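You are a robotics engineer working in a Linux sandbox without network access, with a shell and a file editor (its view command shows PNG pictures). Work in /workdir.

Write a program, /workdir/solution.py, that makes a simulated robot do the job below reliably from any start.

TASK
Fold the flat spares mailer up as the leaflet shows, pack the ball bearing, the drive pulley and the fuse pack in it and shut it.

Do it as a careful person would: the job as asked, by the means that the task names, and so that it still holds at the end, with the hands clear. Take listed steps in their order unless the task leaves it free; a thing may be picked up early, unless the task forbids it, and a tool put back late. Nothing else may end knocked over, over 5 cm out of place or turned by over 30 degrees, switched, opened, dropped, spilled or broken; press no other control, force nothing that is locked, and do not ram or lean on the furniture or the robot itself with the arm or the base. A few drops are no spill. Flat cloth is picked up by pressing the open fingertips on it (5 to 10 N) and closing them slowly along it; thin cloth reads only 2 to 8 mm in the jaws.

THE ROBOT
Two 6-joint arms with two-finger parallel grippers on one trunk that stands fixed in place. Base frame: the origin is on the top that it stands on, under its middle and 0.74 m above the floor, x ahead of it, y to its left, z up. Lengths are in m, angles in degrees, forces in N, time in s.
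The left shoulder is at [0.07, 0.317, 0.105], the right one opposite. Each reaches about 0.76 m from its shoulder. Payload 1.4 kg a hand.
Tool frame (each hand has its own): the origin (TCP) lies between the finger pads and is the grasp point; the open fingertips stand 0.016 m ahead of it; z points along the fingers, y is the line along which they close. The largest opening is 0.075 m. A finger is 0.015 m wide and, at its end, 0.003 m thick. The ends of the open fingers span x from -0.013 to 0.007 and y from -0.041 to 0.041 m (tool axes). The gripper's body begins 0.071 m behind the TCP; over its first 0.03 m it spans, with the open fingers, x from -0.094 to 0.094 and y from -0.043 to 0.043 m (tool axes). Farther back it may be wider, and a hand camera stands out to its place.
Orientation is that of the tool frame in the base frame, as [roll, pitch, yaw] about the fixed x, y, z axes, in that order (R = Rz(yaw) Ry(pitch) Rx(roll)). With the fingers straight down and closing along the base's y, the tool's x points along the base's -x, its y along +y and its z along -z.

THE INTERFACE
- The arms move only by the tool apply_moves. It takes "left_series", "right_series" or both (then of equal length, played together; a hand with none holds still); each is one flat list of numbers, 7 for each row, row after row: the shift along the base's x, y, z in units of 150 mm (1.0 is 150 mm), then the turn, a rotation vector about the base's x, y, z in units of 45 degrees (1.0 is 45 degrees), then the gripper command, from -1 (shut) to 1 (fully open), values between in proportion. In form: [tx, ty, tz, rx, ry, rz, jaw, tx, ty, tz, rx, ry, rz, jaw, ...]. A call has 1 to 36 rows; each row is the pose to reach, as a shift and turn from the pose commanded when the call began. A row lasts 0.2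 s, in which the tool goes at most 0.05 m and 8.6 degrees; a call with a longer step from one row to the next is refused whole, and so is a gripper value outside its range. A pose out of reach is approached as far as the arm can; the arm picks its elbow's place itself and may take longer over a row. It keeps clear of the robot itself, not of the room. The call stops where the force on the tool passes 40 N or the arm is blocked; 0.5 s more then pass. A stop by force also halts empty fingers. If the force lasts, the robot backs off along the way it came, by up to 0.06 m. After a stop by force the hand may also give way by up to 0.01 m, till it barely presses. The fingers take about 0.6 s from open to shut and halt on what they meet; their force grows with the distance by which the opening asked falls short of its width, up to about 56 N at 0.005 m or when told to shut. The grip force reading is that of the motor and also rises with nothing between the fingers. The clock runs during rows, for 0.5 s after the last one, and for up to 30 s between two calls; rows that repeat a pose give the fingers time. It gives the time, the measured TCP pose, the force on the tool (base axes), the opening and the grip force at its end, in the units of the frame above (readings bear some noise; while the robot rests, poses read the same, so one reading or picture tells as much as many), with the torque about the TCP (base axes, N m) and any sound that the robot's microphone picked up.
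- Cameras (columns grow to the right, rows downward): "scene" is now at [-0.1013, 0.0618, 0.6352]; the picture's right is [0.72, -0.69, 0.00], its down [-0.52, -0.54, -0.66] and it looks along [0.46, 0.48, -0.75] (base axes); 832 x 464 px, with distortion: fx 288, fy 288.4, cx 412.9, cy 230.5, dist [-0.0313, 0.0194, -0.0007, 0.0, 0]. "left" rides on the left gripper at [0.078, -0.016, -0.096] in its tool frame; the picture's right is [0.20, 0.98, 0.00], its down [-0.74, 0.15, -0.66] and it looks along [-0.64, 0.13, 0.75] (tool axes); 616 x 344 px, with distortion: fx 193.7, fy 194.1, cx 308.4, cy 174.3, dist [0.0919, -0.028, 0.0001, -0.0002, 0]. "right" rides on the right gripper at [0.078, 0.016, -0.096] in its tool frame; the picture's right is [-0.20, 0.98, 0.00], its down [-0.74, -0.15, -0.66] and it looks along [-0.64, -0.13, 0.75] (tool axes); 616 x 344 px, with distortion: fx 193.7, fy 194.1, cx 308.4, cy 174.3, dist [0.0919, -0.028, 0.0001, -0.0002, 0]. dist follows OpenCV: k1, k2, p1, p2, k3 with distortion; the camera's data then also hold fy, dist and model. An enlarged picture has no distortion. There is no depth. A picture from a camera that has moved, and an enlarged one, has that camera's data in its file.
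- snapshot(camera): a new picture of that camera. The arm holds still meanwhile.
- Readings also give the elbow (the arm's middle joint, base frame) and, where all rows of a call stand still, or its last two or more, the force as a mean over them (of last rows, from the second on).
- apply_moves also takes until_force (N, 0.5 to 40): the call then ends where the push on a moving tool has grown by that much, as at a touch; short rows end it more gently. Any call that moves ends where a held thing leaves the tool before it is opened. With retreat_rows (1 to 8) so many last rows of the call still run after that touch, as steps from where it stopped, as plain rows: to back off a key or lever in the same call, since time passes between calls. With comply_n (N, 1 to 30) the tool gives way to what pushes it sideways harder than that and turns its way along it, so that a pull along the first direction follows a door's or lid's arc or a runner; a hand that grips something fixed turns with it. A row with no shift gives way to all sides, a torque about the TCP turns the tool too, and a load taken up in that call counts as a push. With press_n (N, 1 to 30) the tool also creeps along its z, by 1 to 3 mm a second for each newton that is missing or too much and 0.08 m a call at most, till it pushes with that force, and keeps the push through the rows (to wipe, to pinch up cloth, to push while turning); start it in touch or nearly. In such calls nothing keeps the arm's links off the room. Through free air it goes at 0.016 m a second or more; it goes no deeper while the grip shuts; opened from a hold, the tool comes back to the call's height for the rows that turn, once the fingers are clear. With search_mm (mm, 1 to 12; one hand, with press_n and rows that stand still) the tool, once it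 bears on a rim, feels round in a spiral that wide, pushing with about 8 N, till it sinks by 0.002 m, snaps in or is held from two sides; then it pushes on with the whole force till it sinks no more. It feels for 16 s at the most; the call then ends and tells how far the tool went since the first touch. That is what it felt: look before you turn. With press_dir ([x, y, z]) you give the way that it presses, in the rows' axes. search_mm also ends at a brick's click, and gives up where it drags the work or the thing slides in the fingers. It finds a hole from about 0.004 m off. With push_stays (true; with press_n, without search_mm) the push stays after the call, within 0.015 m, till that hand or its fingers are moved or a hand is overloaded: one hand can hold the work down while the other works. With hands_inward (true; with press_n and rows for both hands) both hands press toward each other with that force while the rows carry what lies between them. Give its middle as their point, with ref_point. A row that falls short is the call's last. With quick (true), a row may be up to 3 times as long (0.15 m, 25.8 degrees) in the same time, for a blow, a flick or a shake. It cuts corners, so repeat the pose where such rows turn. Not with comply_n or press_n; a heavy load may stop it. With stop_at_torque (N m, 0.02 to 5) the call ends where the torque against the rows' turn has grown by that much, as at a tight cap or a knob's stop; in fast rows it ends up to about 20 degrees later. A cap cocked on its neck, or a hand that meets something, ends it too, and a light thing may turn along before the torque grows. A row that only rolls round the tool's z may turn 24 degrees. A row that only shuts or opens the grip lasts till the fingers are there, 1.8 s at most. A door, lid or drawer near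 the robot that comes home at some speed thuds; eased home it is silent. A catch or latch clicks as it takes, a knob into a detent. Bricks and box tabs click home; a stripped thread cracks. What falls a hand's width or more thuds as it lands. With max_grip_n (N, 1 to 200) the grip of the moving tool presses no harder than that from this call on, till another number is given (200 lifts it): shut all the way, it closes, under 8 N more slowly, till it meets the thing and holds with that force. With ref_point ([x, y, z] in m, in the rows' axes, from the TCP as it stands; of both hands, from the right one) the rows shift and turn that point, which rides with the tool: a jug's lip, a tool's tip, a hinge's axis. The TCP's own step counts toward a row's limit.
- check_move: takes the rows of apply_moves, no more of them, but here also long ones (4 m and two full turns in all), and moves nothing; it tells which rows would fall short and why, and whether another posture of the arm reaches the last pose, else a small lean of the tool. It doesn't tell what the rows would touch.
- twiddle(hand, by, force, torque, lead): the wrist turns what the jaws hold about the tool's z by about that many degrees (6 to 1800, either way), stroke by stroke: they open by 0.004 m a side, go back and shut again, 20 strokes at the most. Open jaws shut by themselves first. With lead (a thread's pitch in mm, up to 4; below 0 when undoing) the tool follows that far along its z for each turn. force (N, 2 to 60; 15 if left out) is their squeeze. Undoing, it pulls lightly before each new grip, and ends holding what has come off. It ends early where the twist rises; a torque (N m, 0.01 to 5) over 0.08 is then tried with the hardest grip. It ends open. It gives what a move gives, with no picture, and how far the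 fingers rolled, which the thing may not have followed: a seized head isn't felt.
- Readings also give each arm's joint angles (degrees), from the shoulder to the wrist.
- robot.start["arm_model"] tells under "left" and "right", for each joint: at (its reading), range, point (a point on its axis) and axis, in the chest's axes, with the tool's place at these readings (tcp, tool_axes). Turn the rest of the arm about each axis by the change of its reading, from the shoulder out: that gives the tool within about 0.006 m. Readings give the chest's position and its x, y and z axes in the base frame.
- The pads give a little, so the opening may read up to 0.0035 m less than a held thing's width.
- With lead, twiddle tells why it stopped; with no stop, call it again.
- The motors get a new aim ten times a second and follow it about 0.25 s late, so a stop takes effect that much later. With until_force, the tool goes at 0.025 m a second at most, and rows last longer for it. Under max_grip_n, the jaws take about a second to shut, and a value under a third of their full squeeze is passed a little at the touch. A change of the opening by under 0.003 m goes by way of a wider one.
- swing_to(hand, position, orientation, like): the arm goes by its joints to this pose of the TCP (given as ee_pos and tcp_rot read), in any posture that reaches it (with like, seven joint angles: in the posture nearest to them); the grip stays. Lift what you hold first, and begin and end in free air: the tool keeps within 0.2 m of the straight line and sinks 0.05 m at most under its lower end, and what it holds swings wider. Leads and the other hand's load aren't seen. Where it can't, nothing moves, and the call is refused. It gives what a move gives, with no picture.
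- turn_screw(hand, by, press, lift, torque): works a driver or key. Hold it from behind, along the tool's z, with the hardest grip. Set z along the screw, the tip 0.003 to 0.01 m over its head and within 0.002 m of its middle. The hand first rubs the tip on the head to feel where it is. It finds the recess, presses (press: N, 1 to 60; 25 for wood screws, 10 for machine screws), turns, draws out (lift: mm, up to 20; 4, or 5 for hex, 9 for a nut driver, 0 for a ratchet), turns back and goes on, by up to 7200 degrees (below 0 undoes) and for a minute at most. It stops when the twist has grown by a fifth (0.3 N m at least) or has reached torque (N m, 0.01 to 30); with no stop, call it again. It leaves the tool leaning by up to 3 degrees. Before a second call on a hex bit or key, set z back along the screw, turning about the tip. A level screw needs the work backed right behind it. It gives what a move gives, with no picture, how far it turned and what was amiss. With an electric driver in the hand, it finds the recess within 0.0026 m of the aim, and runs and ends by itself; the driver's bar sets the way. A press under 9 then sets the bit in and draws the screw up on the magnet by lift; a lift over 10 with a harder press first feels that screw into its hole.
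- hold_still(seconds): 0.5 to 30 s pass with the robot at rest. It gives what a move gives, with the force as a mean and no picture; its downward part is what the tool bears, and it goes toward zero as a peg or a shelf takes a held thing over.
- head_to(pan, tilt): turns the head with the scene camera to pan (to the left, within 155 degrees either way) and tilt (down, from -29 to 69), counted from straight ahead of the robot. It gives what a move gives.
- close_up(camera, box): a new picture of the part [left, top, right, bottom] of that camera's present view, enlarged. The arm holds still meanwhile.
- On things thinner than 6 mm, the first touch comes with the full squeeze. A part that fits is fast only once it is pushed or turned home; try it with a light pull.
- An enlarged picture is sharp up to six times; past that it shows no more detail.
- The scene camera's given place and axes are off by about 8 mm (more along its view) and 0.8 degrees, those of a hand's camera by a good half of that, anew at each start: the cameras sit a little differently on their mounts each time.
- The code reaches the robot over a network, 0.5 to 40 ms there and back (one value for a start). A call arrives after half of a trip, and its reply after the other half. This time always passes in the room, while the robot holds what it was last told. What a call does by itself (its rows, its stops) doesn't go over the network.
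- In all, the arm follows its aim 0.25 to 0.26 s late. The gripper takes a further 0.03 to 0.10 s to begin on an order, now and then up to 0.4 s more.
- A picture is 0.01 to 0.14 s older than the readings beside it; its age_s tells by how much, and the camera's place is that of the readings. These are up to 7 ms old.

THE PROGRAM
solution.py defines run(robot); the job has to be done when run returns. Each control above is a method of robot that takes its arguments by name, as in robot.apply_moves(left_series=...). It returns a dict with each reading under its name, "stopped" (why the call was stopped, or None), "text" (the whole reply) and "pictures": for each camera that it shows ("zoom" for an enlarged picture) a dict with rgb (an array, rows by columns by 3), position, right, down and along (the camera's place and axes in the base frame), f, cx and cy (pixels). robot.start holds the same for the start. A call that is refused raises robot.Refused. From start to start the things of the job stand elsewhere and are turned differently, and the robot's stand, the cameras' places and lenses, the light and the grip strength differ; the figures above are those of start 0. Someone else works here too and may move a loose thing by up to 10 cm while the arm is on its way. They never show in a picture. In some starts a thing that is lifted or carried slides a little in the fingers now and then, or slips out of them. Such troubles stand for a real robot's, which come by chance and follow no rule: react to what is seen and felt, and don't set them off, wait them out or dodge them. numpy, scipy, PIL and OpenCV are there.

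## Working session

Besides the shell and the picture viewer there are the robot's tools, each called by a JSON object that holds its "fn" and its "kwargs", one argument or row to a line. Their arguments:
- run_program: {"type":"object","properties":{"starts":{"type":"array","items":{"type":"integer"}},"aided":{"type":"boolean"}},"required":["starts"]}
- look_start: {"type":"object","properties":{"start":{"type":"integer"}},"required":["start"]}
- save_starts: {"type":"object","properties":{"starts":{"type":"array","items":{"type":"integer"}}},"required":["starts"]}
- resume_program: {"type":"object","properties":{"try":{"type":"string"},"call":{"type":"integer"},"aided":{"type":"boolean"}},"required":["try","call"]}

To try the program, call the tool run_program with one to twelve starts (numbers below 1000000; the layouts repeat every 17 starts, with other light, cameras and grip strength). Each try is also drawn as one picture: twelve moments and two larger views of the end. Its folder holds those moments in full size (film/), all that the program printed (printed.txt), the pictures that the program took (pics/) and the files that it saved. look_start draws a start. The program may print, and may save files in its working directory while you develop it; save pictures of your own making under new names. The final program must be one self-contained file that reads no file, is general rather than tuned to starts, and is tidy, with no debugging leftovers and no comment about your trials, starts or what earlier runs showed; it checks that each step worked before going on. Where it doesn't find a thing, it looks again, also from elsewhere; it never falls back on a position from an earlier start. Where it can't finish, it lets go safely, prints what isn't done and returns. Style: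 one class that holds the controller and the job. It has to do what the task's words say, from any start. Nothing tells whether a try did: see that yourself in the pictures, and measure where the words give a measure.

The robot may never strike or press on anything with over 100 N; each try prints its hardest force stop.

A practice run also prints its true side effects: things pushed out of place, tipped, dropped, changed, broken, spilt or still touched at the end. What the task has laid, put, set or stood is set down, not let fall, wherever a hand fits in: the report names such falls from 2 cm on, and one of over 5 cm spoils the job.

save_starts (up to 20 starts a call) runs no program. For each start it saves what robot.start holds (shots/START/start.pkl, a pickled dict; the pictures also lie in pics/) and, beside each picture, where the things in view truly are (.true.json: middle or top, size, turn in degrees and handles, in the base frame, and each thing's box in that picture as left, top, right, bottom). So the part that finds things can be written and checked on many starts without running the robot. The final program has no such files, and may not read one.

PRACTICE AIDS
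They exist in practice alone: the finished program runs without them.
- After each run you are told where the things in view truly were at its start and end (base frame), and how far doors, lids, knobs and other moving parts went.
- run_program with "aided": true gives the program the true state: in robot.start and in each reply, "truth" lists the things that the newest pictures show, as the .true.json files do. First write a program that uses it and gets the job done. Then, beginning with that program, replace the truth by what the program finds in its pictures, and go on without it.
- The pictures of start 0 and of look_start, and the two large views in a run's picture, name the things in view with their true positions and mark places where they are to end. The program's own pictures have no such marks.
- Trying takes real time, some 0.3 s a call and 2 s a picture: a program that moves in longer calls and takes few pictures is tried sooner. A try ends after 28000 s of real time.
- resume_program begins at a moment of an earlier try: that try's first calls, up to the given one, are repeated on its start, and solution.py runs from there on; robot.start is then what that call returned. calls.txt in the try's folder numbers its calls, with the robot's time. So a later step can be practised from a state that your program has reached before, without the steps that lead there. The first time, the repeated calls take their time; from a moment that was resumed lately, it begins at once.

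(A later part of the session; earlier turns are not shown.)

```bash
cd /workdir; cat src/a_head.py src/b_ctrl.py
```

```text
"""Folds the spares mailer, packs the three parts and shuts it.

Lengths are in mm, angles in degrees, forces in N. The box frame has its origin
on the bench under the middle of the base panel, x to the mailer's right and
y toward the lid. A hand's pose is that of the point between its fingertips.
"""
import re
from itertools import zip_longest

import cv2
import numpy as np
from scipy.ndimage import find_objects, gaussian_filter, map_coordinates, maximum_filter
from scipy.optimize import least_squares
from scipy.spatial import ConvexHull
from scipy.spatial.transform import Rotation


def vec(*values):
    return np.array(values, float)


HANDS = ('left', 'right')
SIDE = {'left': -1, 'right': 1}
OTHER = {'left': 'right', 'right': 'left'}
ARM_BASE = {'left': vec(60, 300, 105), 'right': vec(60, -300, 105)}
REST_SPOT = {hand: base + (185, 0, 0) for hand, base in ARM_BASE.items()}
JOINT_MIN = vec(-148, -88, 2, -88, -88, -118)
JOINT_MAX = vec(148, 118, 175, 88, 88, 118)
JOINT_STIFFNESS = vec(80, 80, 80, 10, 10, 10) * 1e3      # N mm / rad
# How far a joint lags behind its command, going down and going up.
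JOINT_LAG = np.array([(-0.42, -0.92, -1.06, -0.83, -0.8, -0.83), (0.36, 0.83, 0.74, 0.63, 0.85, 0.65)])
JOINT_PLAY = vec(0.21, 0.03, 0.02, 0.07, 0.12, 0.05)
LINK_FLEX = 0.08                                        # give beyond the motors, as a share of theirs
FLANGE_TO_TOOL = np.array([[0, 0, 1.], [0, 1, 0], [-1, 0, 0]])
WRIST_TO_TIP = vec(182.3, 0, -44)
LINKS = [(2, (20, 0, 0)), (1, (0, 0, 264)), (1, (245, 0, 60)), (1, (74, 0, 0)), (2, (0, 0, 0)), (0, WRIST_TO_TIP)]
HAND_WEIGHT, HAND_CENTRE = vec(0, 0, -10), vec(-44, 0, -110)
TCP_TO_TIP = vec(0, 0, 16)
OPEN = 75.0
GRIP_POINT = vec(-3, 0, 0)
# Spread of an arm's errors: joint zeros, base shift and tilt, camera shift and tilt.
ERROR_SPREAD = vec(2, 2, 2, 4, 3, 3, 12, 12, 12, 1, 1, 1, 4, 4, 4, .5, .5, .5)

CARD = 3.2
HALF_OUTLINE = [(33, -168.4), (34.6, -171.2), (66, -171.2), (67.6, -168.4), (86.2, -168.4),
                (86.2, -124.7), (128, -124.7), (138.1, -105.5), (138.1, -66), (139.7, -66),
                (139.7, 66), (138.1, 66), (138.1, 100.3), (128, 119.6), (95.3, 119.6),
                (94.5, 123.9), (103, 129.3), (112, 140.5), (127.2, 166.3), (127.2, 222.3),
                (87.8, 237.7), (87.5, 245.2), (82.4, 245.2), (70.5, 285)]
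OUTLINE = np.array([(x, y, CARD) for x, y in HALF_OUTLINE]
                   + [(-x, y, CARD) for x, y in HALF_OUTLINE[::-1]])
CUTOUTS = [np.array([(side * x, y, CARD) for x, y in ((x0, y0), (x0, y1), (x1, y1), (x1, y0))][::side])
           for x0, x1, y0, y1 in ((32, 69, -65.2, -60.9), (93.2, 95.3, -117, -69), (91.6, 95.3, 69, 117))
           for side in (1, -1)]
# Each panel's parent, a point on its crease in the flat blank, and the heading from crease to panel.
CREASES = {'front': ('base', 0, -69.1, -90), 'top': ('front', 0, -117.2, -90), 'inner': ('top', 0, -123.9, -90),
           'back': ('base', 0, 69.1, 90), 'lid': ('back', 0, 117.2, 90), 'flap': ('lid', 0, 245.2, 90),
           'left side': ('base', -91.5, 0, 180), 'right side': ('base', 91.5, 0, 0),
           'left wing': ('lid', -87, 180, 180), 'right wing': ('lid', 87, 180, 0),
           'left front ear': ('left side', -117, -65.7, -90), 'right front ear': ('right side', 117, -65.7, -90),
           'left back ear': ('left side', -117, 65.7, 90), 'right back ear': ('right side', 117, 65.7, 90)}
# Panel outlines, anticlockwise: the right halves of those in the middle, and those on the right.
MIDDLE_PANELS = {'base': [(91.5, -69.1), (91.5, 69.1)], 'front': [(93.2, -117.2), (93.2, -69.1)],
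                 'top': [(89.1, -123.9), (89.1, -117.2)], 'inner': [*HALF_OUTLINE[:5], (86.2, -123.9)],
                 'back': [(91.6, 69.1), (91.6, 117.2)], 'lid': [(87.5, 117.2), (87.5, 245.2)],
                 'flap': [(82.4, 245.2), (70.5, 285)]}
RIGHT_PANELS = {'side': [(91.5, -66), (139.7, -66), (139.7, 66), (91.5, 66)],
                'wing': [(87.5, 122.8), *HALF_OUTLINE[15:21]],
                'front ear': [(95.3, -124.7), (128, -124.7), (138.1, -105.5), (138.1, -66), (95.3, -66)],
                'back ear': [(95.3, 66), (138.1, 66), (138.1, 100.3), (128, 119.6), (95.3, 119.6)]}
PANELS = {**{name: half + [(-x, y) for x, y in half[::-1]] for name, half in MIDDLE_PANELS.items()},
          **{f'{hand} {name}': [(side * x, y) for x, y in corners[::side]]
             for name, corners in RIGHT_PANELS.items() for hand, side in SIDE.items()}}
STANDING_SIDES = {hand + ' side': (55, 95) for hand in HANDS}
BLANK_MIDDLE = vec(0, 57, 0)
WORK_SPOT = vec(280, 15, -90)       # x, y, yaw: both hands reach it and the head sees into the box
HEAD_POSE = dict(pan=10.0, tilt=58.0)
# x, y, z in the box frame, then turn, lean and heading of the lean
CALIBRATION_POSES = [(120, 0, 70, 50, 15, 60), (100, -50, 70, -15, 10, 60), (120, -20, 80, 0, 35, 90),
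                     (150, 50, 70, 25, 50, 90), (140, 60, 120, 60, 40, 80), (130, 110, 100, 90, 20, 45),
                     (120, 170, 90, 120, 25, 70), (120, 50, 50, 125, 15, 80)]


class Failed(Exception):
    """A step of the job could not be done."""


# ---------------------------------------------------------------- geometry

def norm(v):
    return np.linalg.norm(v, axis=-1)


def unit(v):
    return v / (norm(v)[..., None] + 1e-12)


def wrap(angle):
    return (angle + 180) % 360 - 180


def heading(v):
    return np.degrees(np.arctan2(v[1], v[0]))


def rot(x=0.0, y=0.0, z=0.0):
    """Rotation matrix of a rotation vector."""
    return cv2.Rodrigues(np.radians(vec(x, y, z)))[0]


def rotvec(matrix):
    return np.degrees(Rotation.from_matrix(matrix[:3, :3]).as_rotvec())


def frame(origin=(0, 0, 0), axes=np.eye(3)):
    pose = np.eye(4)
    pose[:3, :3], pose[:3, 3] = axes, origin
    return pose


def nudge(six):
    return frame(six[:3], rot(*six[3:6]))


def flat_frame(place):
    return frame((place[0], place[1], 0), rot(z=place[2]))


def apply(pose, points):
    return np.asarray(points, float) @ pose[:3, :3].T + pose[:3, 3]


def between(a, b):
    """The nudge that takes pose a to pose b."""
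    step = np.linalg.inv(a) @ b
    return np.append(step[:3, 3], rotvec(step))


def pointing(turn=0.0, lean=0.0, toward=0.0):
    """Tool axes: fingers down and turned about the vertical, then leant to point toward a heading."""
    return rot(z=toward) @ rot(y=-lean) @ rot(z=turn - toward) @ np.diag([-1.0, 1, -1])


def folding(panel, angles):
    """Takes a panel's points from the flat blank to where they are with the creases at these angles."""
    if panel == 'base':
        return np.eye(4)
    parent, x, y, outward = CREASES[panel]
    pivot, axis = vec(x, y, CARD / 2), rot(z=outward) @ (0, -1, 0)
    return folding(parent, angles) @ frame(pivot, rot(*angles[panel] * axis)) @ frame(-pivot)


def along_polygon(corners, step):
    """Points spread along a closed polygon, with the polygon's direction at each."""
    points, directions = [], []
    for a, b in zip(corners, np.roll(corners, -1, 0)):
        count = int(norm(b - a) / step)
        points += [a + (b - a) * (i + 0.5) / count for i in range(count)]
        directions += [unit(b - a)] * count
    return np.array(points), np.array(directions)


def arm_chain(hand, q):
    """A point on each joint's axis, the axes, and the nominal fingertip pose at joint angles q."""
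    point, axes, pivots, spindles = ARM_BASE[hand], np.eye(3), [], []
    for angle, (spindle, link) in zip(q - (0, 0, 90, 0, 0, 0), LINKS):
        pivots.append(point)
        spindles.append(axes[:, spindle])
        axes = axes @ rot(*angle * np.eye(3)[spindle])
        point = point + axes @ link
    return np.array(pivots), np.array(spindles), frame(point, axes @ FLANGE_TO_TOOL)


def forward(hand, q):
    return arm_chain(hand, q)[2]


def inverse(hand, pose):
    """Nominal joint angles of a fingertip pose; out of reach, the elbow comes out below its range."""
    axes = pose[:3, :3] @ FLANGE_TO_TOOL.T
    wrist = pose[:3, 3] - axes @ WRIST_TO_TIP - ARM_BASE[hand]
    m = rot(z=-heading(wrist)) @ axes
    pitch = np.arctan2(-m[2, 0], m[0, 0])
    out, up = norm(wrist[:2]) - 20 - 74 * np.cos(pitch), wrist[2] + 74 * np.sin(pitch)
    a, b, d = 264, np.hypot(245, 60), np.hypot(out, up)
    shoulder = np.arctan2(out, up) - np.arccos(np.clip((a * a + d * d - b * b) / (2 * a * d), -1, 1))
    elbow = np.pi - np.arccos(np.clip((a * a + b * b - d * d) / (2 * a * b), -1, 1)) + np.arctan2(60, 245)
    if d > a + b - 3:
        elbow = 0.0
    return np.append(heading(wrist), np.degrees([
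        shoulder, elbow, pitch - shoulder - elbow + np.pi / 2,
        np.arcsin(np.clip(m[1, 0], -1, 1)), np.arctan2(-m[1, 2], m[1, 1])]))


def joint_margin(q):
    return min((q - JOINT_MIN).min(), (JOINT_MAX - q).min())


def levers(hand, q, at):
    """How the tool point `at` moves for a radian of each joint."""
    pivots, spindles, pose = arm_chain(hand, q)
    return np.cross(spindles, apply(pose, at) - pivots)


def deflection(hand, q, force, at):
    """How far the motors give under a force at the tool point `at`."""
    return np.degrees(levers(hand, q, at) @ force / JOINT_STIFFNESS)


def sag(hand, q):
    """How far the links bend, unseen by the motors, under the hand's weight."""
    return LINK_FLEX * deflection(hand, q, HAND_WEIGHT, HAND_CENTRE)


def base_shift(hand, errors):
    return frame(ARM_BASE[hand]) @ nudge(errors[6:12]) @ frame(-ARM_BASE[hand])


def arm_pose(hand, q, errors, play=0.0):
    """Fingertip pose of an arm with these errors; `play` tells which way each motor bears."""
    return base_shift(hand, errors) @ forward(hand, q + errors[:6] + sag(hand, q) - JOINT_PLAY * play)


# ---------------------------------------------------------------- pictures

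def project(view, points, pose=None):
    """Pixels of points in a view; those behind the camera land far outside the picture."""
    local = apply(np.linalg.inv(view['pose'] if pose is None else pose), points)
    xy = local[..., :2] / np.maximum(local[..., 2:], 1e-3)
    r2 = np.minimum((xy ** 2).sum(-1, keepdims=True), 3.2)
    return view['centre'] + view['focal'] * xy * (1 + view['dist'][0] * r2 + view['dist'][1] * r2 ** 2)


def in_picture(view, pixels, border=4):
    return ((pixels > border) & (pixels < vec(*view['rgb'].shape[1::-1]) - 1 - border)).all(-1)


def sample(image, pixels):
    return map_coordinates(image, [pixels[..., 1], pixels[..., 0]], order=1, mode='nearest')


def edge_normals(view, points, directions, pose=None):
    """Pixels of edge points and their normals, outward for an anticlockwise outline seen from above."""
    pixels = project(view, points, pose)
    tangents = unit(project(view, points + directions, pose) - pixels)
    return pixels, tangents[:, ::-1] * (-1, 1)


def steepest_drop(image, pixels, normals, reach):
    """Where the image falls most along each normal, and by how much."""
    offsets = np.arange(-reach - 2, reach + 2.01, 0.25)
    values = sample(image, pixels[:, None] + offsets[:, None] * normals[:, None])
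    drops = values[:, :-8] - values[:, 8:]
    return pixels + offsets[4:-4][drops.argmax(1), None] * normals, drops.max(1)


def fit_outline(view, camera_in_box, spread, reaches):
    """Fits the flat blank's outline over the unknowns of camera_in_box(unknowns).

    Gives the unknowns, their covariance and the number of outline points that match.
    """
    points, directions = map(np.vstack, zip(*[along_polygon(cut, 4) for cut in [OUTLINE, *CUTOUTS]]))
    brown = cv2.GaussianBlur(view['rgb'][..., 0] - view['rgb'][..., 2], (0, 0), 0.8)
    grey = view['rgb'].mean(-1)
    x = np.zeros(len(spread))
    for reach in reaches:
        pixels, normals = edge_normals(view, points, directions, camera_in_box(x))
        edges, drops = steepest_drop(brown, pixels, normals, reach)
        good = (drops > 12) & in_picture(view, pixels)
        good &= sample(grey, edges + 5 * normals) > 0.5 * sample(grey, edges - 4 * normals)
        spacing = norm(project(view, points + directions, camera_in_box(x)) - pixels)
        normals *= np.sqrt(spacing.clip(0, 1))[:, None]

        def misfit(x):
            gaps = (project(view, points[good], camera_in_box(x)) - edges[good]) * normals[good]
            return np.append(gaps.sum(1), 0.3 * x / spread)

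        fit = least_squares(misfit, x, loss='cauchy', f_scale=reach / 6, x_scale=spread, max_nfev=15)
        x = fit.x
    covariance = np.linalg.inv(3 * fit.jac.T @ fit.jac + np.diag(spread ** -2.0))
    return x, covariance, int((abs(fit.fun[:-len(x)]) < 0.8).sum())


MAP_STEP = 4.0
MAP_GRID = np.stack(np.meshgrid(np.arange(-200, 760, MAP_STEP), np.arange(-860, 860, MAP_STEP)), -1)


def to_map(points):
    return np.round((np.asarray(points)[..., :2] - MAP_GRID[0, 0]) / MAP_STEP).astype(np.int32)


def plan_view(view, grid, height):
    """The picture laid onto a level grid of points, black where it doesn't reach."""
    pixels = project(view, np.dstack([grid, np.full(grid.shape[:2], height)])).astype(np.float32)
    return cv2.remap(view['rgb'], pixels.clip(-9, 9999), None, cv2.INTER_LINEAR)


def search_blank(view):
    """Rough place of the flat blank: where its outline best parts brown from not brown."""
    plan = plan_view(view, MAP_GRID, CARD)
    seen = plan.sum(-1) > 0
    brown = np.log((plan[..., :2].min(-1) + 20) / (plan[..., 2] + 20))
    brown = np.where(seen, brown - np.percentile(brown[seen], 25), 0.1).clip(0, 0.35).astype(np.float32)
    best = (-np.inf, None)
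    for yaw in range(-180, 180, 4):
        corners = ((OUTLINE - BLANK_MIDDLE) @ rot(z=yaw).T)[:, :2] / MAP_STEP + 70
        shape = cv2.fillPoly(np.zeros((141, 141), np.float32), [np.round(corners).astype(np.int32)], 1)
        score = cv2.filter2D(brown, -1, 1.03 * shape - cv2.GaussianBlur(shape, (0, 0), 3),
                             borderType=cv2.BORDER_REPLICATE)
        if score.max() > best[0]:
            middle = MAP_GRID.reshape(-1, 2)[score.argmax()]
            best = (score.max(), vec(*(middle - (rot(z=yaw) @ BLANK_MIDDLE)[:2]), yaw))
    return best[1]


def find_fingertips(view, mount, opening):
    """Tool points and pixels of the two fingertips' corners in a hand camera's picture."""
    light = cv2.GaussianBlur(view['rgb'].max(-1), (0, 0), 0.7)
    found = []
    for side in (-1, 1):
        corner = vec(5, side * (opening / 2 + 1), 0)
        tip, root = project(view, [corner, corner + (-6, 6 * side, -42)], mount)
        way, length = unit(tip - root), norm(tip - root)
        across = way[::-1] * (-1, 1)
        u, v = np.meshgrid(np.linspace(-0.5, 0.5, 201) * length, np.linspace(0, 1.5, 301) * length)
        pixels = root + u[..., None] * across + v[..., None] * way
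        patch = sample(light, pixels)
        dark, bright = np.percentile(patch[:60], 15), np.median(patch[200:])
        _, labels = cv2.connectedComponents((patch < (dark + bright) / 2).astype(np.uint8))
        if bright < 1.6 * dark or not labels[0].any():
            continue
        rows, columns = np.nonzero(labels == np.bincount(labels[0])[1:].argmax() + 1)
< truncated lines 333-369 >
... += sum(line.count('click') for line in reply['text'].splitlines() if 'heard' in line)
        return reply

    def read_pose(self, hand):
        """Fingertip pose as the motors tell it."""
        axes = Rotation.from_euler('xyz', self.reading[hand + '_tcp_rot'], degrees=True).as_matrix()
        return frame(1e3 * vec(*self.reading[hand + '_ee_pos']) + axes @ TCP_TO_TIP, axes)

    def joints(self, hand):
        return inverse(hand, self.read_pose(hand))

    def opening(self, hand):
        return 1e3 * self.reading[hand + '_opening']

    def play(self, hand):
        return np.tanh(5 * (self.command[hand] - self.joints(hand)))

    def adopt_reading(self):
        """Takes the arms' present posture as their command, as the robot does at a stop."""
        for hand in HANDS:
            self.command[hand] = self.aim[hand] = self.joints(hand)
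            self.way[hand], self.force[hand] = np.zeros(6), np.zeros(3)
        self.adrift = set(HANDS)

    def tip(self, hand):
        """Where the hand's working point is."""
        q = self.joints(hand) - LINK_FLEX * self.bend(hand)
        return apply(arm_pose(hand, q, self.errors[hand], self.play(hand)), self.point[hand])

    def bend(self, hand):
        return deflection(hand, self.aim[hand], self.force[hand], self.point[hand])

    def target(self, hand):
        """Pose that the hand's working point is meant to have."""
        return arm_pose(hand, self.aim[hand], self.errors[hand]) @ frame(self.point[hand])

    def solve(self, hand, position, axes, point=(0, 0, 0)):
        """Joint readings at which a point of the tool truly has this pose."""
        errors = self.errors[hand]
        q = inverse(hand, np.linalg.inv(base_shift(hand, errors)) @ frame(position - axes @ point, axes))
        return q - errors[:6] - sag(hand, q - errors[:6])

    def room(self, hand, legs):
        """How near to a joint's end these legs take the arm."""
        return min(joint_margin(self.solve(hand, leg['to'], leg['axes'], leg.get('point', (0, 0, 0)))) for leg in legs)

    def leg(self, hand, to=None, axes=None, jaw=None, force=None, point=None, speed=60, swing=False, rows=1):
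        """One leg of a path: the rows it needs, and its joints, jaw and force at a share of the way.

        `point` is the tool point that goes to `to` and pushes with `force`; it stays in use afterwards.
        A swing goes by the joints, without dipping, and eases in and out; other legs are straight.
        """
        if point is not None:
            self.point[hand] = vec(*point)
        start, q0, jaw0, force0 = self.target(hand), self.aim[hand], self.jaw[hand], self.force[hand]
        to = start[:3, 3] if to is None else to
        axes = start[:3, :3] if axes is None else axes
        jaw = jaw0 if jaw is None else jaw
        force = force0 if force is None else vec(*force)
        shift, turn = to - start[:3, 3], rotvec(axes @ start[:3, :3].T)
        q1 = self.solve(hand, to, axes, self.point[hand])
        if joint_margin(q1) < min(-5, joint_margin(q0)) or q1[2] < 10:
            raise Failed(f'the {hand} hand cannot reach {np.round(to)}')
        need = [rows, abs(jaw - jaw0) / 25, norm((force - force0) * (1, 1, 0.4)) / 2.5]
        if swing:
            need += [1 + norm(shift) / 30, 1 + norm(turn) / 5.3, 1 + abs(q1 - q0).max() / 6]
        else:
            need += [norm(shift) / (0.2 * speed), norm(turn) / 6]

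        def at(share):
            if swing:
                eased = share ** 2 * (3 - 2 * share)
                pose = arm_pose(hand, q0 + (q1 - q0) * eased, self.errors[hand]) @ frame(self.point[hand])
                dip = max(0, start[2, 3] + eased * shift[2] - pose[2, 3])
                for rise in np.linspace(dip, 0, 9):
                    q = self.solve(hand, pose[:3, 3] + (0, 0, rise), pose[:3, :3], self.point[hand])
                    if joint_margin(q) > 0:
                        break
            else:
                q = self.solve(hand, start[:3, 3] + share * shift, rot(*share * turn) @ start[:3, :3],
                               self.point[hand])
            return q, jaw0 + share * (jaw - jaw0), force0 + share * (force - force0)

        return int(np.ceil(max(need))), at

    def lead(self, hand):
        """Joint command that brings the soft, rubbing joints to their aim with the wanted push."""
        way, (below, above) = self.way[hand], self.lag[hand] + self.trim[hand]
        friction = (above + below) / 2 + way * ((above - below) / 2 + JOINT_PLAY)
        return self.aim[hand] + friction + (1 + LINK_FLEX) * self.bend(hand)

    def move(self, **paths):
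        """Moves the hands along their paths (a leg, or a list of legs), leg by leg together."""
        paths = {hand: [path] if isinstance(path, dict) else path for hand, path in paths.items()}
        rows = {hand: [] for hand in paths}
        for legs in zip_longest(*paths.values(), fillvalue={}):
            plans = {hand: self.leg(hand, **leg) for hand, leg in zip(paths, legs)}
            count = max(need for need, _ in plans.values())
            for hand, (_, at) in plans.items():
                for i in range(count):
                    q, self.jaw[hand], self.force[hand] = at((i + 1) / count)
                    self.way[hand] = (self.way[hand] + (q - self.aim[hand]) / 0.12).clip(-1, 1)
                    self.trim[hand] *= np.exp(-abs(q - self.aim[hand]).max() / 12)
                    self.aim[hand] = q
                    rows[hand].append((self.lead(hand), self.jaw[hand]))
        self.send(rows)

    def go(self, hand, *path, **leg):
        self.move(**{hand: list(path) or leg})

    def send(self, rows):
        """Plays rows of joint commands and jaw openings, splitting those that are too long."""
        def tcp(hand, q):
            return forward(hand, q.clip(JOINT_MIN + 0.2, JOINT_MAX - 0.2)) @ frame(-TCP_TO_TIP)

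        fine, last = [], {hand: self.command[hand] for hand in rows}
        for row in zip(*rows.values()):
            steps = [between(tcp(hand, last[hand]), tcp(hand, q)) for hand, (q, _) in zip(rows, row)]
            parts = 1 + int(max(max(norm(step[:3]) / 48, norm(step[3:]) / 8.3) for step in steps))
            fine += [{hand: (last[hand] + (q - last[hand]) * (i + 1) / parts, jaw)
                      for hand, (q, jaw) in zip(rows, row)} for i in range(parts)]
            last = {hand: q for hand, (q, _) in zip(rows, row)}
        while fine:
            series, batch = {}, fine[:36]
            for hand in batch[0]:
                origin, numbers = tcp(hand, self.command[hand]), []
                for row in batch:
                    self.command[hand], jaw = row[hand]
                    pose = tcp(hand, self.command[hand])
                    numbers += [*(pose - origin)[:3, 3] / 150, *rotvec(pose[:3, :3] @ origin[:3, :3].T) / 45,
                                np.clip(2 * jaw / OPEN - 1, -1, 1)]
                series[hand + '_series'] = [float(number) for number in numbers]
            reply = self.call('apply_moves', **series)
            gave_way = re.search(r'row (\d+).*held thing left', reply['stopped'] or '')
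            if gave_way and not self.carrying:
                # Card that yields between the fingers ends a call too: take up the rows again.
                standing = {hand: (self.command[hand], self.jaw[hand]) for hand in HANDS}
                self.command, self.adrift = {hand: self.joints(hand) for hand in HANDS}, set(HANDS)
                return self.send({hand: [row.get(hand, standing[hand]) for row in fine[int(gave_way[1]) - 1:]]
                                  for hand in HANDS})
            if reply['stopped'] or 'out of reach' in reply['text']:
                self.adopt_reading()
                raise Failed(reply['stopped'] or 'a hand fell short of its path')
            fine = fine[36:]

    def settle(self, *hands, within=0.8):
        """Trims hands in free air onto their aim, learning how far each joint lags."""
        for _ in range(3):
            rows = {}
            for hand in hands:
                q = self.joints(hand)
                miss = self.aim[hand] + JOINT_PLAY * self.way[hand] - q
                for joint in np.nonzero(abs(self.way[hand]) == 1)[0]:
                    side = int(self.way[hand][joint] > 0)
                    self.lag[hand][side, joint] += 0.15 * np.clip(miss[joint], -0.5, 0.5)
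                    self.trim[hand][side, joint] += 0.85 * np.clip(miss[joint], -0.5, 0.5)
                if norm(self.tip(hand) - self.target(hand)[:3, 3]) > within:
                    self.way[hand] = np.where(abs(miss) > 0.1, np.sign(miss), self.way[hand])
                    rows[hand] = [(self.lead(hand), self.jaw[hand])] * 2
            if not rows:
                return
            self.send(rows)

    def lift(self, hand, height):
        """Legs that end a hand's push and raise it to this height at least."""
        x, y, z = self.target(hand)[:3, 3]
        return [dict(force=(0, 0, 0)), dict(to=vec(x, y, max(z, height)), speed=120)]

    def resting(self, hand):
        return norm(self.target(hand)[:3, 3] - REST_SPOT[hand]) < 1

    def rest(self, *hands):
        """Lifts the hands and takes them out of the head camera's way."""
        for hand in sorted(hands or HANDS, key=lambda hand: -self.target(hand)[2, 3]):
            if not self.resting(hand):
                self.go(hand, *self.lift(hand, 70), dict(to=REST_SPOT[hand], axes=pointing(), point=(0, 0, 0), swing=True))
            if hand in self.adrift:
                self.anchor(hand)

    def let_go(self):
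        """Ends all pushes and grips, draws the fingers back and takes the hands away."""
        for hand in HANDS:
            if self.carrying == hand and 25 < self.opening(hand) < 60:
                self.go(hand, to=vec(*self.tip(hand)[:2], 7), speed=30)
        self.carrying = None
        self.move(**{hand: [dict(force=(0, 0, 0)), dict(jaw=min(OPEN, self.opening(hand) + 20), rows=3)]
                     for hand in HANDS})
        for hand in HANDS:
            pose = self.target(hand)
            back = dict(to=apply(pose, (0, 0, -55)), axes=pose[:3, :3], point=self.point[hand])
            if not self.resting(hand) and self.room(hand, [back]) > 0:
                self.go(hand, back)
        self.rest()

    def anchor(self, hand):
        """Rows count from the robot's own command; an absolute move makes that known again."""
        tcp = forward(hand, self.command[hand]) @ frame(-TCP_TO_TIP)
        self.call('swing_to', hand=hand, position=(tcp[:3, 3] / 1e3).tolist(),
                  orientation=Rotation.from_matrix(tcp[:3, :3]).as_euler('xyz', degrees=True).tolist())
        self.adrift.discard(hand)

    # ------------------------------------------------------------ cameras

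    def look(self, camera, box=None):
        """A new picture, with the camera's pose as well as it is known."""
        if box is None:
            picture = self.call('snapshot', camera=camera)['pictures'][camera]
        else:
            picture = self.call('close_up', camera=camera, box=[int(edge) for edge in box])['pictures']['zoom']
        axes = Rotation.from_matrix(np.array([picture[key] for key in ('right', 'down', 'along')]).T)
        told = frame(1e3 * vec(*picture['position']), axes.as_matrix())
        if camera == 'scene':
            pose = told @ nudge(self.head_error)
        else:
            self.mount[camera] = np.linalg.inv(self.read_pose(camera)) @ told
            pose = self.camera_pose(camera, self.joints(camera), self.play(camera), self.errors[camera])
        return dict(rgb=np.asarray(picture['rgb'], np.float32), told=told, pose=pose,
                    focal=vec(picture['f'], picture.get('fy', picture['f'])),
                    centre=vec(picture['cx'], picture['cy']), dist=picture.get('dist', (0, 0)))

    def camera_pose(self, hand, q, play, errors):
        return arm_pose(hand, q, errors, play) @ self.mount[hand] @ nudge(errors[12:18])

    def turn_head(self, pan, tilt):
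        self.call('head_to', pan=pan, tilt=tilt)
        self.overview = self.look('scene')

    def look_at(self, points):
        """An enlarged picture of these points from the head."""
        pixels = project(self.overview, points)
        size = vec(*self.overview['rgb'].shape[1::-1])
        half = size / 2 * np.clip(((np.ptp(pixels, axis=0) + 24) / size).max(), 1 / 6, 0.99)
        middle = np.clip((pixels.min(0) + pixels.max(0)) / 2, half, size - 1 - half)
        return self.look('scene', [*(middle - half), *(middle + half)])

    def locate_blank(self):
        """Finds the flat blank from the head, and the head camera's error with it."""
        self.overview = self.look('scene')
        rough = search_blank(self.overview)
        view = self.look_at(apply(flat_frame(rough), OUTLINE))
        x, _, matches = fit_outline(
            view, lambda x: np.linalg.inv(flat_frame(rough + x[6:])) @ view['told'] @ nudge(x),
            vec(6, 6, 10, 0.6, 0.6, 0.6, 30, 30, 6), (24, 16, 10, 6, 4, 3))
        if matches < 100:
            return False
        self.head_error, self.place = x[:6], rough + x[6:]
        self.overview['pose'] = self.overview['told'] @ nudge(self.head_error)
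        return True

    def sight_blank(self, hand):
        """Measures the hand camera's pose on the flat blank and refits the arm's errors."""
        view = self.look(hand)
        if self.opening(hand) > 70:
            self.fingertips[hand] += [({**view, 'rgb': None}, *tip)
                                      for tip in find_fingertips(view, self.mount[hand], self.opening(hand))]
        guess = np.linalg.inv(flat_frame(self.place)) @ view['pose']
        fits = [fit_outline(view, lambda x: guess @ nudge(x), vec(20, 20, 20, 6, 6, 6), reaches)
                for reaches in ((36, 24, 16, 10, 6, 4, 3), (10, 6, 4, 3))]
        x, covariance, matches = max(fits, key=lambda fit: fit[2])
        self.note('sight', hand, x, matches)  # DEV
        if matches < 80:
            return False
        weight = np.linalg.cholesky(np.linalg.inv(covariance + np.diag(vec(0.7, 0.7, 0.7, 0.2, 0.2, 0.2) ** 2))).T
        self.sightings[hand].append((self.joints(hand), self.play(hand), view['pose'] @ nudge(x), weight))
        self.fit_arm(hand)
        return True

    def fit_arm(self, hand):
        def misfit(errors):
            mount = self.mount[hand] @ nudge(errors[12:18])
            return np.concatenate(
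                [weight @ between(seen, self.camera_pose(hand, q, play, errors))
                 for q, play, seen, weight in self.sightings[hand]]
                + [project(view, corner, mount) - pixel for view, corner, pixel in self.fingertips[hand]]
                + [errors / ERROR_SPREAD])

        self.errors[hand] = least_squares(misfit, self.errors[hand], loss='soft_l1', f_scale=2,
                                          x_scale=ERROR_SPREAD, max_nfev=12).x
```

```bash
cd /workdir; sed -n 330,340p src/a_head.py; sed -n 1,34p src/b_ctrl.py; cat src/d_fold.py
```

```text
        if bright < 1.6 * dark or not labels[0].any():
            continue
        rows, columns = np.nonzero(labels == np.bincount(labels[0])[1:].argmax() + 1)
        end = rows > rows.max() - 8
        if 100 < rows.max() < 295 and np.ptp(columns[end]) < 30:
            found.append((corner, pixels[rows.max(), int(round(columns[end].mean()))]))
    return found


class MailerJob:
    """The robot's controller and the job."""

    def __init__(self, robot):
        self.robot = robot
        self.reading = robot.start
        self.errors = {hand: np.zeros(len(ERROR_SPREAD)) for hand in HANDS}
        self.sightings = {hand: [] for hand in HANDS}
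        self.fingertips = {hand: [] for hand in HANDS}
        self.lag = {hand: JOINT_LAG.copy() for hand in HANDS}
        self.trim = {hand: np.zeros((2, 6)) for hand in HANDS}
        self.jaw = {hand: OPEN for hand in HANDS}
        self.point = {hand: np.zeros(3) for hand in HANDS}
        self.command, self.aim, self.way, self.force, self.mount = {}, {}, {}, {}, {}
        self.adopt_reading()
        self.head_error = np.zeros(6)
        self.overview = None
        self.carrying = None
        self.clicks = 0
        self.place = self.spot = None
        self.parts = {}
        self.bare = self.inland = self.clear = None
        self.angles = dict.fromkeys(CREASES, 0.0)

    # ------------------------------------------------------------ arms

    def call(self, control, **arguments):
        reply = getattr(self.robot, control)(**arguments)
        if 'left_ee_pos' in reply:
            self.reading = reply
        self.clicks += sum(line.count('click') for line in reply['text'].splitlines() if 'heard' in line)
        return reply

    def read_pose(self, hand):

    # ------------------------------------------------------------ folding

    def panel(self, name, angle=None):
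        """Takes a panel's points from the flat blank to the base frame, with its own crease at this angle."""
        return flat_frame(self.place) @ folding(name, self.angles if angle is None else {**self.angles, name: angle})

    def wait(self, seconds):
        self.call('hold_still', seconds=seconds)

    def hold_down(self, hand, x, y, force=22, hold=(10, 22), z=CARD, point=(0, 0, 0)):
        """Presses the mailer onto the bench at a point on the hand's own side."""
        spot = self.at(SIDE[hand] * x, y, z)
        self.go(hand, *self.lift(hand, 70),
                dict(to=vec(*spot[:2], 70), axes=self.hold(hand, *hold), jaw=0, point=point, swing=True),
                dict(to=spot + (0, 0, 12)), dict(to=spot, speed=25), dict(force=(0, 0, -force)))

    def hold_wall(self, hand, y=-15, force=10):
        """Holds the mailer down by a finger laid across the top of a side, clear of the other hand's work."""
        self.hold_down(hand, 92, y, force, hold=(0, 70), z=50, point=(0, -6 * SIDE[hand], -14))

    def pry_side(self, hand):
        """Lifts a side by the friction on its cut edge till it keeps a gap to the bench."""
        side, name = SIDE[hand], hand + ' side'
        self.hold_down(OTHER[hand], 78, 0, 21)
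        self.go(hand, to=self.at(side * 147, 0, 14), axes=self.hold(hand, 0, 5), point=(0, -39 * side, 0),
                jaw=OPEN, swing=True)
        self.settle(hand)
        self.go(hand, dict(to=self.at(side * 144, 0, -0.5), speed=20), dict(rows=2))
        self.move(**{hand: dict(to=self.at(side * 141, 0, 0), force=self.toward(-14 * side, 0, -2)),
                     OTHER[hand]: dict(force=self.toward(9 * side, 0, -21))})
        self.say('in', h=HANDS)  # DEV
        path = []
        for angle in range(0, 29, 4):
            pose = self.panel(name, angle)
            path.append(dict(to=apply(pose, (side * 141, 0, 0.5)), axes=self.hold(hand, 0, 5 - angle / 4),
                             force=pose[:3, :3] @ (-14 * side, 0, min(5, 0.4 * angle)), speed=20))
        self.go(hand, *path)
        self.say('pried', h=hand)  # DEV
        self.wait(6)
        self.say('held', h=hand)  # DEV
        self.move(**{hand: [dict(force=(0, 0, 0)), dict(to=self.at(side * 152, 0, 22))],
                     OTHER[hand]: dict(force=self.toward(2 * side, 0, -21))})
        self.go(OTHER[hand], *self.lift(OTHER[hand], 25))

    def raise_side(self, hand):
        side, name = SIDE[hand], hand + ' side'
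        self.hold_down(OTHER[hand], 35, 0, 22)
        self.say('rests')  # DEV
        self.go(hand, to=self.at(side * 152, 0, 12), axes=self.hold(hand, 0, 58), jaw=0, point=(0, 0, 0), swing=True)
        self.settle(hand)
        self.go(hand, dict(to=self.at(side * 146, 0, 1), speed=20), dict(to=self.at(side * 125, 0, 1), speed=20))
        self.say('under', h=hand)  # DEV

        def push(angle, force):
            pose = self.panel(name, angle)
            return dict(to=apply(pose, (side * (125 + angle / 30), 0, -0.4)), force=pose[:3, 2] * force)

        self.go(hand, *[push(angle, 5 if angle < 60 else 3.5) for angle in range(15, 136, 10)])
        self.WATCH = (name, hand + ' back ear')  # DEV
        self.trace(hand, name, push(142, 9), push(149, 11.5))
        self.wait(12)
        self.say('over', h=hand)  # DEV
        self.go(hand, push(140, 4), *[push(angle, 0) for angle in range(125, 60, -20)])
        self.angles.update({name: 88.0, hand + ' front ear': -22.0, hand + ' back ear': -22.0})

    def grip_pose(self, name, angle, spot, along, thumb):
        """Leg to a grip on a panel: the tips at `spot`, the fingers along one way, their straight edges another."""
        pose = self.panel(name, angle)
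        along = unit(vec(*along))
        across = unit(np.cross(along, thumb))
        return dict(to=apply(pose, spot), axes=pose[:3, :3] @ np.array([np.cross(across, along), across, along]).T)

    def pinch_fold(self, hand, name, x, y, slants, first, most, last):
        """Pinches an ear or a wing at x, y from its outer edge, bends it too far, and lets go where it stays.

        Of the fingers' slants toward the base's middle, it takes the first that leaves the joints room.
        """
        def grip(angle, slant, out=0):
            along = unit(vec(-np.sign(x), -np.sign(y) * slant, 0))
            return self.grip_pose(name, angle, vec(x, y, CARD / 2) - out * along, along, (0, -np.sign(y), 0))

        slant = max(slants, key=lambda slant: min(7, self.room(
            hand, [grip(first, slant, 38), grip(first, slant), grip(most, slant), grip(last, slant, 38)])))
        self.go(hand, **grip(first, slant, 38), jaw=66, point=(0, 0, 0), swing=True)
        self.go(hand, grip(first, slant), dict(jaw=0, rows=7), dict(rows=2))
        self.say('pinched', slant, h=hand)  # DEV
        if self.opening(hand) < 1:
            raise Failed(f'the fingers missed the {name}')
        self.go(hand, *[grip(angle, slant) for angle in np.linspace(first, most, 13)[1:]])
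        self.wait(9)
        self.say('over', h=hand)  # DEV
        self.angles[name] = min(last, 0.59 * most)
        self.go(hand, *[grip(angle, slant) for angle in np.linspace(most, last, 7)[1:]],
                dict(jaw=26, rows=3), grip(last, slant, 38))

    def side_grip(self, hand, angle, y, depth):
        """Leg that sets the fingers astride the hand's own side, this far below its top."""
        side = SIDE[hand]
        return self.grip_pose(hand + ' side', angle, (side * (139.7 - depth), y, CARD / 2), (-side, 0, 0), (0, -1, 0))

    def fold_ear(self, hand, end):
        """Folds an ear in while the other hand holds its own side, leant out of the way."""
        name, other, way = f'{hand} {end} ear', OTHER[hand], 1 if end == 'back' else -1

        def holder(angle, depth=18):
            return self.side_grip(other, angle, -30 * way, depth)

        self.go(other, dict(holder(85, -20), jaw=50, point=(0, 0, 0), swing=True), holder(85), dict(jaw=0, rows=4),
                holder(66))
        self.angles[hand + ' side'] = 83.0
        self.pinch_fold(hand, name, SIDE[hand] * 123, 100 * way, (0, 0.05, 0.1, 0.15, 0.2),
                        self.angles[name] + 20, 157, 93 + way)
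        self.rest(hand)
        self.go(other, holder(91), dict(jaw=25, rows=3), holder(91, -20))

    def front_pose(self, wall, roll):
        """Takes the inner wall's points to the base frame, for the front wall's angle and the roll over it."""
        return flat_frame(self.place) @ folding('inner', dict(front=wall, top=roll / 2, inner=roll / 2))

    def slip_under(self, hand, x, y, turn, lean, toward):
        """Lays a finger under a flat panel at x, y while the other hand lifts that end of the mailer."""
        side, other = SIDE[hand], OTHER[hand]

        def grip(depth):
            return self.side_grip(other, 90, 10 * np.sign(y), depth)

        raised = dict(to=grip(24)['to'] + (0, 0, 34), axes=rot(*self.toward(7 * np.sign(y), 0, 0)) @ grip(24)['axes'])
        self.move(**{other: dict(**grip(-25), jaw=50, point=(0, 0, 0), swing=True),
                     hand: dict(to=self.at(side * (x + 44), y, 40), axes=self.hold(hand, turn, lean - 8 * (y < 0), toward),
                                jaw=OPEN, point=(0, -39 * side * np.sign(y), 0), swing=True)})
        self.move(**{other: [grip(24), dict(jaw=0, rows=5), raised], hand: dict(to=self.at(side * (x + 44), y, 6))})
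        self.say('lifted', h=HANDS)  # DEV
        self.go(hand, to=self.at(side * x, y, 5), axes=self.hold(hand, turn, lean, toward), speed=40)
        self.go(other, {**grip(24), 'speed': 30}, dict(jaw=25, rows=3), grip(-25))
        self.say('down', h=HANDS)  # DEV

    def raise_front(self, hand, most=100):
        """Raises the front wall on one finger, then pinches the inner wall and breaks its crease."""
        side = SIDE[hand]
        self.hold_down(OTHER[hand], 40, 18, 20, hold=(90, 35, 90, -12))

        def push(wall):
            pose = self.front_pose(wall, 12)
            return dict(to=apply(pose, (side * 64, -144, min(-1, wall / 4 - 15))), force=3 * pose[:3, 2],
                        axes=self.hold(hand, 165 - wall * 5 / 6, 52 - wall / 6))

        def grip(wall, roll, force=0, depth=26):
            self.angles.update(front=wall, top=min(12, roll / 2))
            leg = self.grip_pose('inner', roll - self.angles['top'], (side * 60, depth - 168.4, CARD / 2),
                                 (-0.7 * side, 1, 0), (side, 0, 0))
            return dict(leg, force=-force * self.panel('front')[:3, 2])

        self.go(hand, *[push(wall) for wall in range(10, 81, 10)],
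                dict(grip(85, 0), point=(0, 0, 0), jaw=10), dict(jaw=0, rows=4))
        self.say('pinched', h=hand)  # DEV
        self.go(hand, *[grip(85 - roll / 2, roll, min(5, roll / 10)) for roll in np.linspace(0, most, 6)[1:]])
        self.wait(5)
        self.say('over', h=hand)  # DEV
        self.go(hand, grip(40, 75, 2), grip(45, 52), dict(jaw=25, rows=3), grip(45, 52, depth=-15))
        self.angles.update(front=43, top=1, inner=53)
        self.say('free', h=hand)  # DEV

    def roll_front(self, hand):
        """Sweeps the inner wall over the ears with the far finger and squeezes its tabs home."""
        def fingers(near, far, z, push=0, press=0):
            return dict(to=self.at(SIDE[hand] * 50, (near + far) / 2, z), jaw=far - near, speed=40,
                        axes=self.hold(hand, 90, 30), force=self.toward(0, push, -press))

        self.hold_down(OTHER[hand], 40, 18, 20, hold=(90, 35, 90, -12))
        self.go(hand, *self.lift(hand, 105), dict(fingers(-134, -130, 105), swing=True), fingers(-134, -130, 68))
        self.trace(hand, 'base', fingers(-102, -98, 80, 2), fingers(-80, -64, 78, 2, 2), fingers(-82, -39, 70, 2, 5),
                   fingers(-81, -38, 55, -1, 9), fingers(-79, -38, 42, -2, 10), fingers(-75, -38, 28, -2, 8),
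                   fingers(-72, -40, 14, 0, 4))
        if self.tip(hand)[2] > 26:
            raise Failed('the inner wall does not go down')
        self.trace(hand, 'base', fingers(-71, -49, 12), fingers(-66, -66, 12), dict(rows=5))
        self.say('squeezed', h=hand)  # DEV
        self.angles.update(front=90, top=85, inner=95)
        self.hold_down(OTHER[hand], 45, -63, 28, hold=(0, 15), z=54)
        for jaw in (12, 0, 14, 0, 13, 0, 16):
            self.trace(hand, 'base', dict(jaw=jaw, rows=5))
            if self.clicks > 1:
                break
        self.go(OTHER[hand], *self.lift(OTHER[hand], 80))
        self.go(hand, jaw=30, rows=3)

    def raise_back(self, hand):
        """Raises the back wall and the lid on a finger under the flap, then pinches the flap and folds it."""
        side = SIDE[hand]
        self.hold_down(OTHER[hand], 25, 0, 20, hold=(90, 35, 90, 9))

        def carry(wall):
            self.angles.update(back=wall, lid=6)
            pose = self.panel('flap')
            return dict(to=apply(pose, (side * 55, 270, min(-1, (wall - 84) / 6))), force=1.5 * pose[:3, 2],
                        axes=self.hold(hand, 1.17 * wall - 15, 56 + wall / 9, 75 + 0.17 * wall))

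        def grip(wall, flap, out=0):
            self.angles.update(back=wall, lid=3, flap=flap)
            return self.grip_pose('flap', flap, (side * (55 + out), 270, CARD / 2), (-3.5 * side, -1, 0), (0, -1, 0))

        self.trace(hand, 'flap', *[carry(wall) for wall in np.linspace(12, 86, 7)])
        self.go(hand, dict(grip(88, 0), point=(0, 0, 0), jaw=10, speed=40), dict(jaw=0, rows=4))
        self.say('pinched', h=hand)  # DEV
        self.wait(6)
        self.trace(hand, 'flap', *[dict(grip(np.interp(flap, (10, 50, 138), (72, 52, 36)), flap), force=(0, 0, 0))
                                   for flap in np.linspace(10, 138, 9)])
        self.wait(8)
        self.go(hand, grip(40, 120), grip(44, 100), grip(46, 82), dict(jaw=25, rows=3), grip(46, 82, 45))

    def fold_wing(self, hand, wing):
        if hand == wing:
            self.pinch_fold(hand, wing + ' wing', SIDE[wing] * 108, 185, (-0.05, -0.1, 0, -0.15, -0.2), 22, 119, 70)
        else:
            over = dict(to=self.at(SIDE[hand] * 90, 60, 150), axes=self.hold(hand, 0, 35, 0), swing=True)
            self.go(hand, over)
            self.pinch_fold(hand, wing + ' wing', SIDE[wing] * 104, 157, (-0.17, -0.1, -0.25, -0.05), 96, 150, 96)
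            self.go(hand, over)

    def shut_lid(self, hand):
        """Swings the lid over on the far finger, tucks the flap in with the near one and lowers both."""
        side, other, first = SIDE[hand], OTHER[hand], dict(self.angles)

        def push(wall, lid, force):
            self.angles.update(back=wall, lid=lid)
            pose = self.panel('lid')
            x, gap, drag, lean = (np.interp(wall + lid, (35, 90, 120, 145), values) for values in (
                (62, 58, 52, 48), (-15, -1, -2, -3), (0, 0, -0.2, -0.4), (58, 62, 50, 35)))
            return dict(to=apply(pose, (side * x, 200, gap)), axes=self.hold(hand, min(90, wall + lid), lean),
                        jaw=OPEN, point=(0, -39 * side, 0), force=force * pose[:3, :3] @ (0, drag, 1))

        def tuck(lid, jaw, tilt, force=2.5):
            self.angles.update(back=90, lid=lid)
            pose, axes = self.panel('lid'), self.hold(hand, 90, 35, 90, tilt)
            return dict(to=apply(pose, (side * 48, 201, -4)) + side * (jaw / 2 + 1.5) * axes[:, 1], axes=axes, jaw=jaw,
                        point=(0, 0, 0), force=force * pose[:3, 2], speed=30, rows=2)

        self.hold_wall(other, -48, 17)
        self.go(other, force=self.toward(-2.5 * side, 0, -17))
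        behind = push(first['back'] + 3, first['lid'], 0)
        self.go(hand, dict(behind, to=behind['to'] + self.toward(55 * side, 0, 5), swing=True), behind)
        self.trace(hand, 'lid', *[push(first['back'] + share * (90 - first['back']), first['lid'] + 6 * share, 2.3 * share)
                        for share in (0.25, 0.5, 0.75, 1)],
                *[push(90, lid, 2.5) for lid in (20, 30, 40) if lid > first['lid'] + 6],
                tuck(50, OPEN, 10), tuck(55, OPEN, 20), tuck(57, 52, 20), tuck(62, 51, 20))
        self.go(other, dict(force=(0, 0, 0)), dict(to=self.at(-125 * side, -45, 54)))
        self.trace(hand, 'lid', tuck(68, 52, 20, 3), tuck(71, 52, 20, 3.5), tuck(74, 52, 18, 4), tuck(77, 54, 14, 4),
                tuck(79, OPEN, 5, 4.5), tuck(82, OPEN, 0, 4.5), tuck(87, OPEN, 0, 4.5))
        self.wait(8)
        self.say('low', h=hand)  # DEV
        self.go(hand, *self.lift(hand, 125))
        self.angles.update(back=88, lid=88, flap=90)

    def press_lid(self, hand):
        """Presses the lid level with the front wall, a fingertip on each."""
        self.go(hand, dict(to=self.at(0, -54, 95), axes=self.hold(hand, 90, 20, 90, -3), jaw=21, point=(0, 0, 0), swing=True),
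                dict(to=self.at(0, -54, 66)))
        self.settle(hand, within=1.5)
        self.trace(hand, 'base', dict(to=self.at(0, -54, 52), speed=15), dict(force=(0, 0, -6)))
        self.wait(8)
        self.say('pressed', h=hand)  # DEV
        self.go(hand, *self.lift(hand, 110))
```

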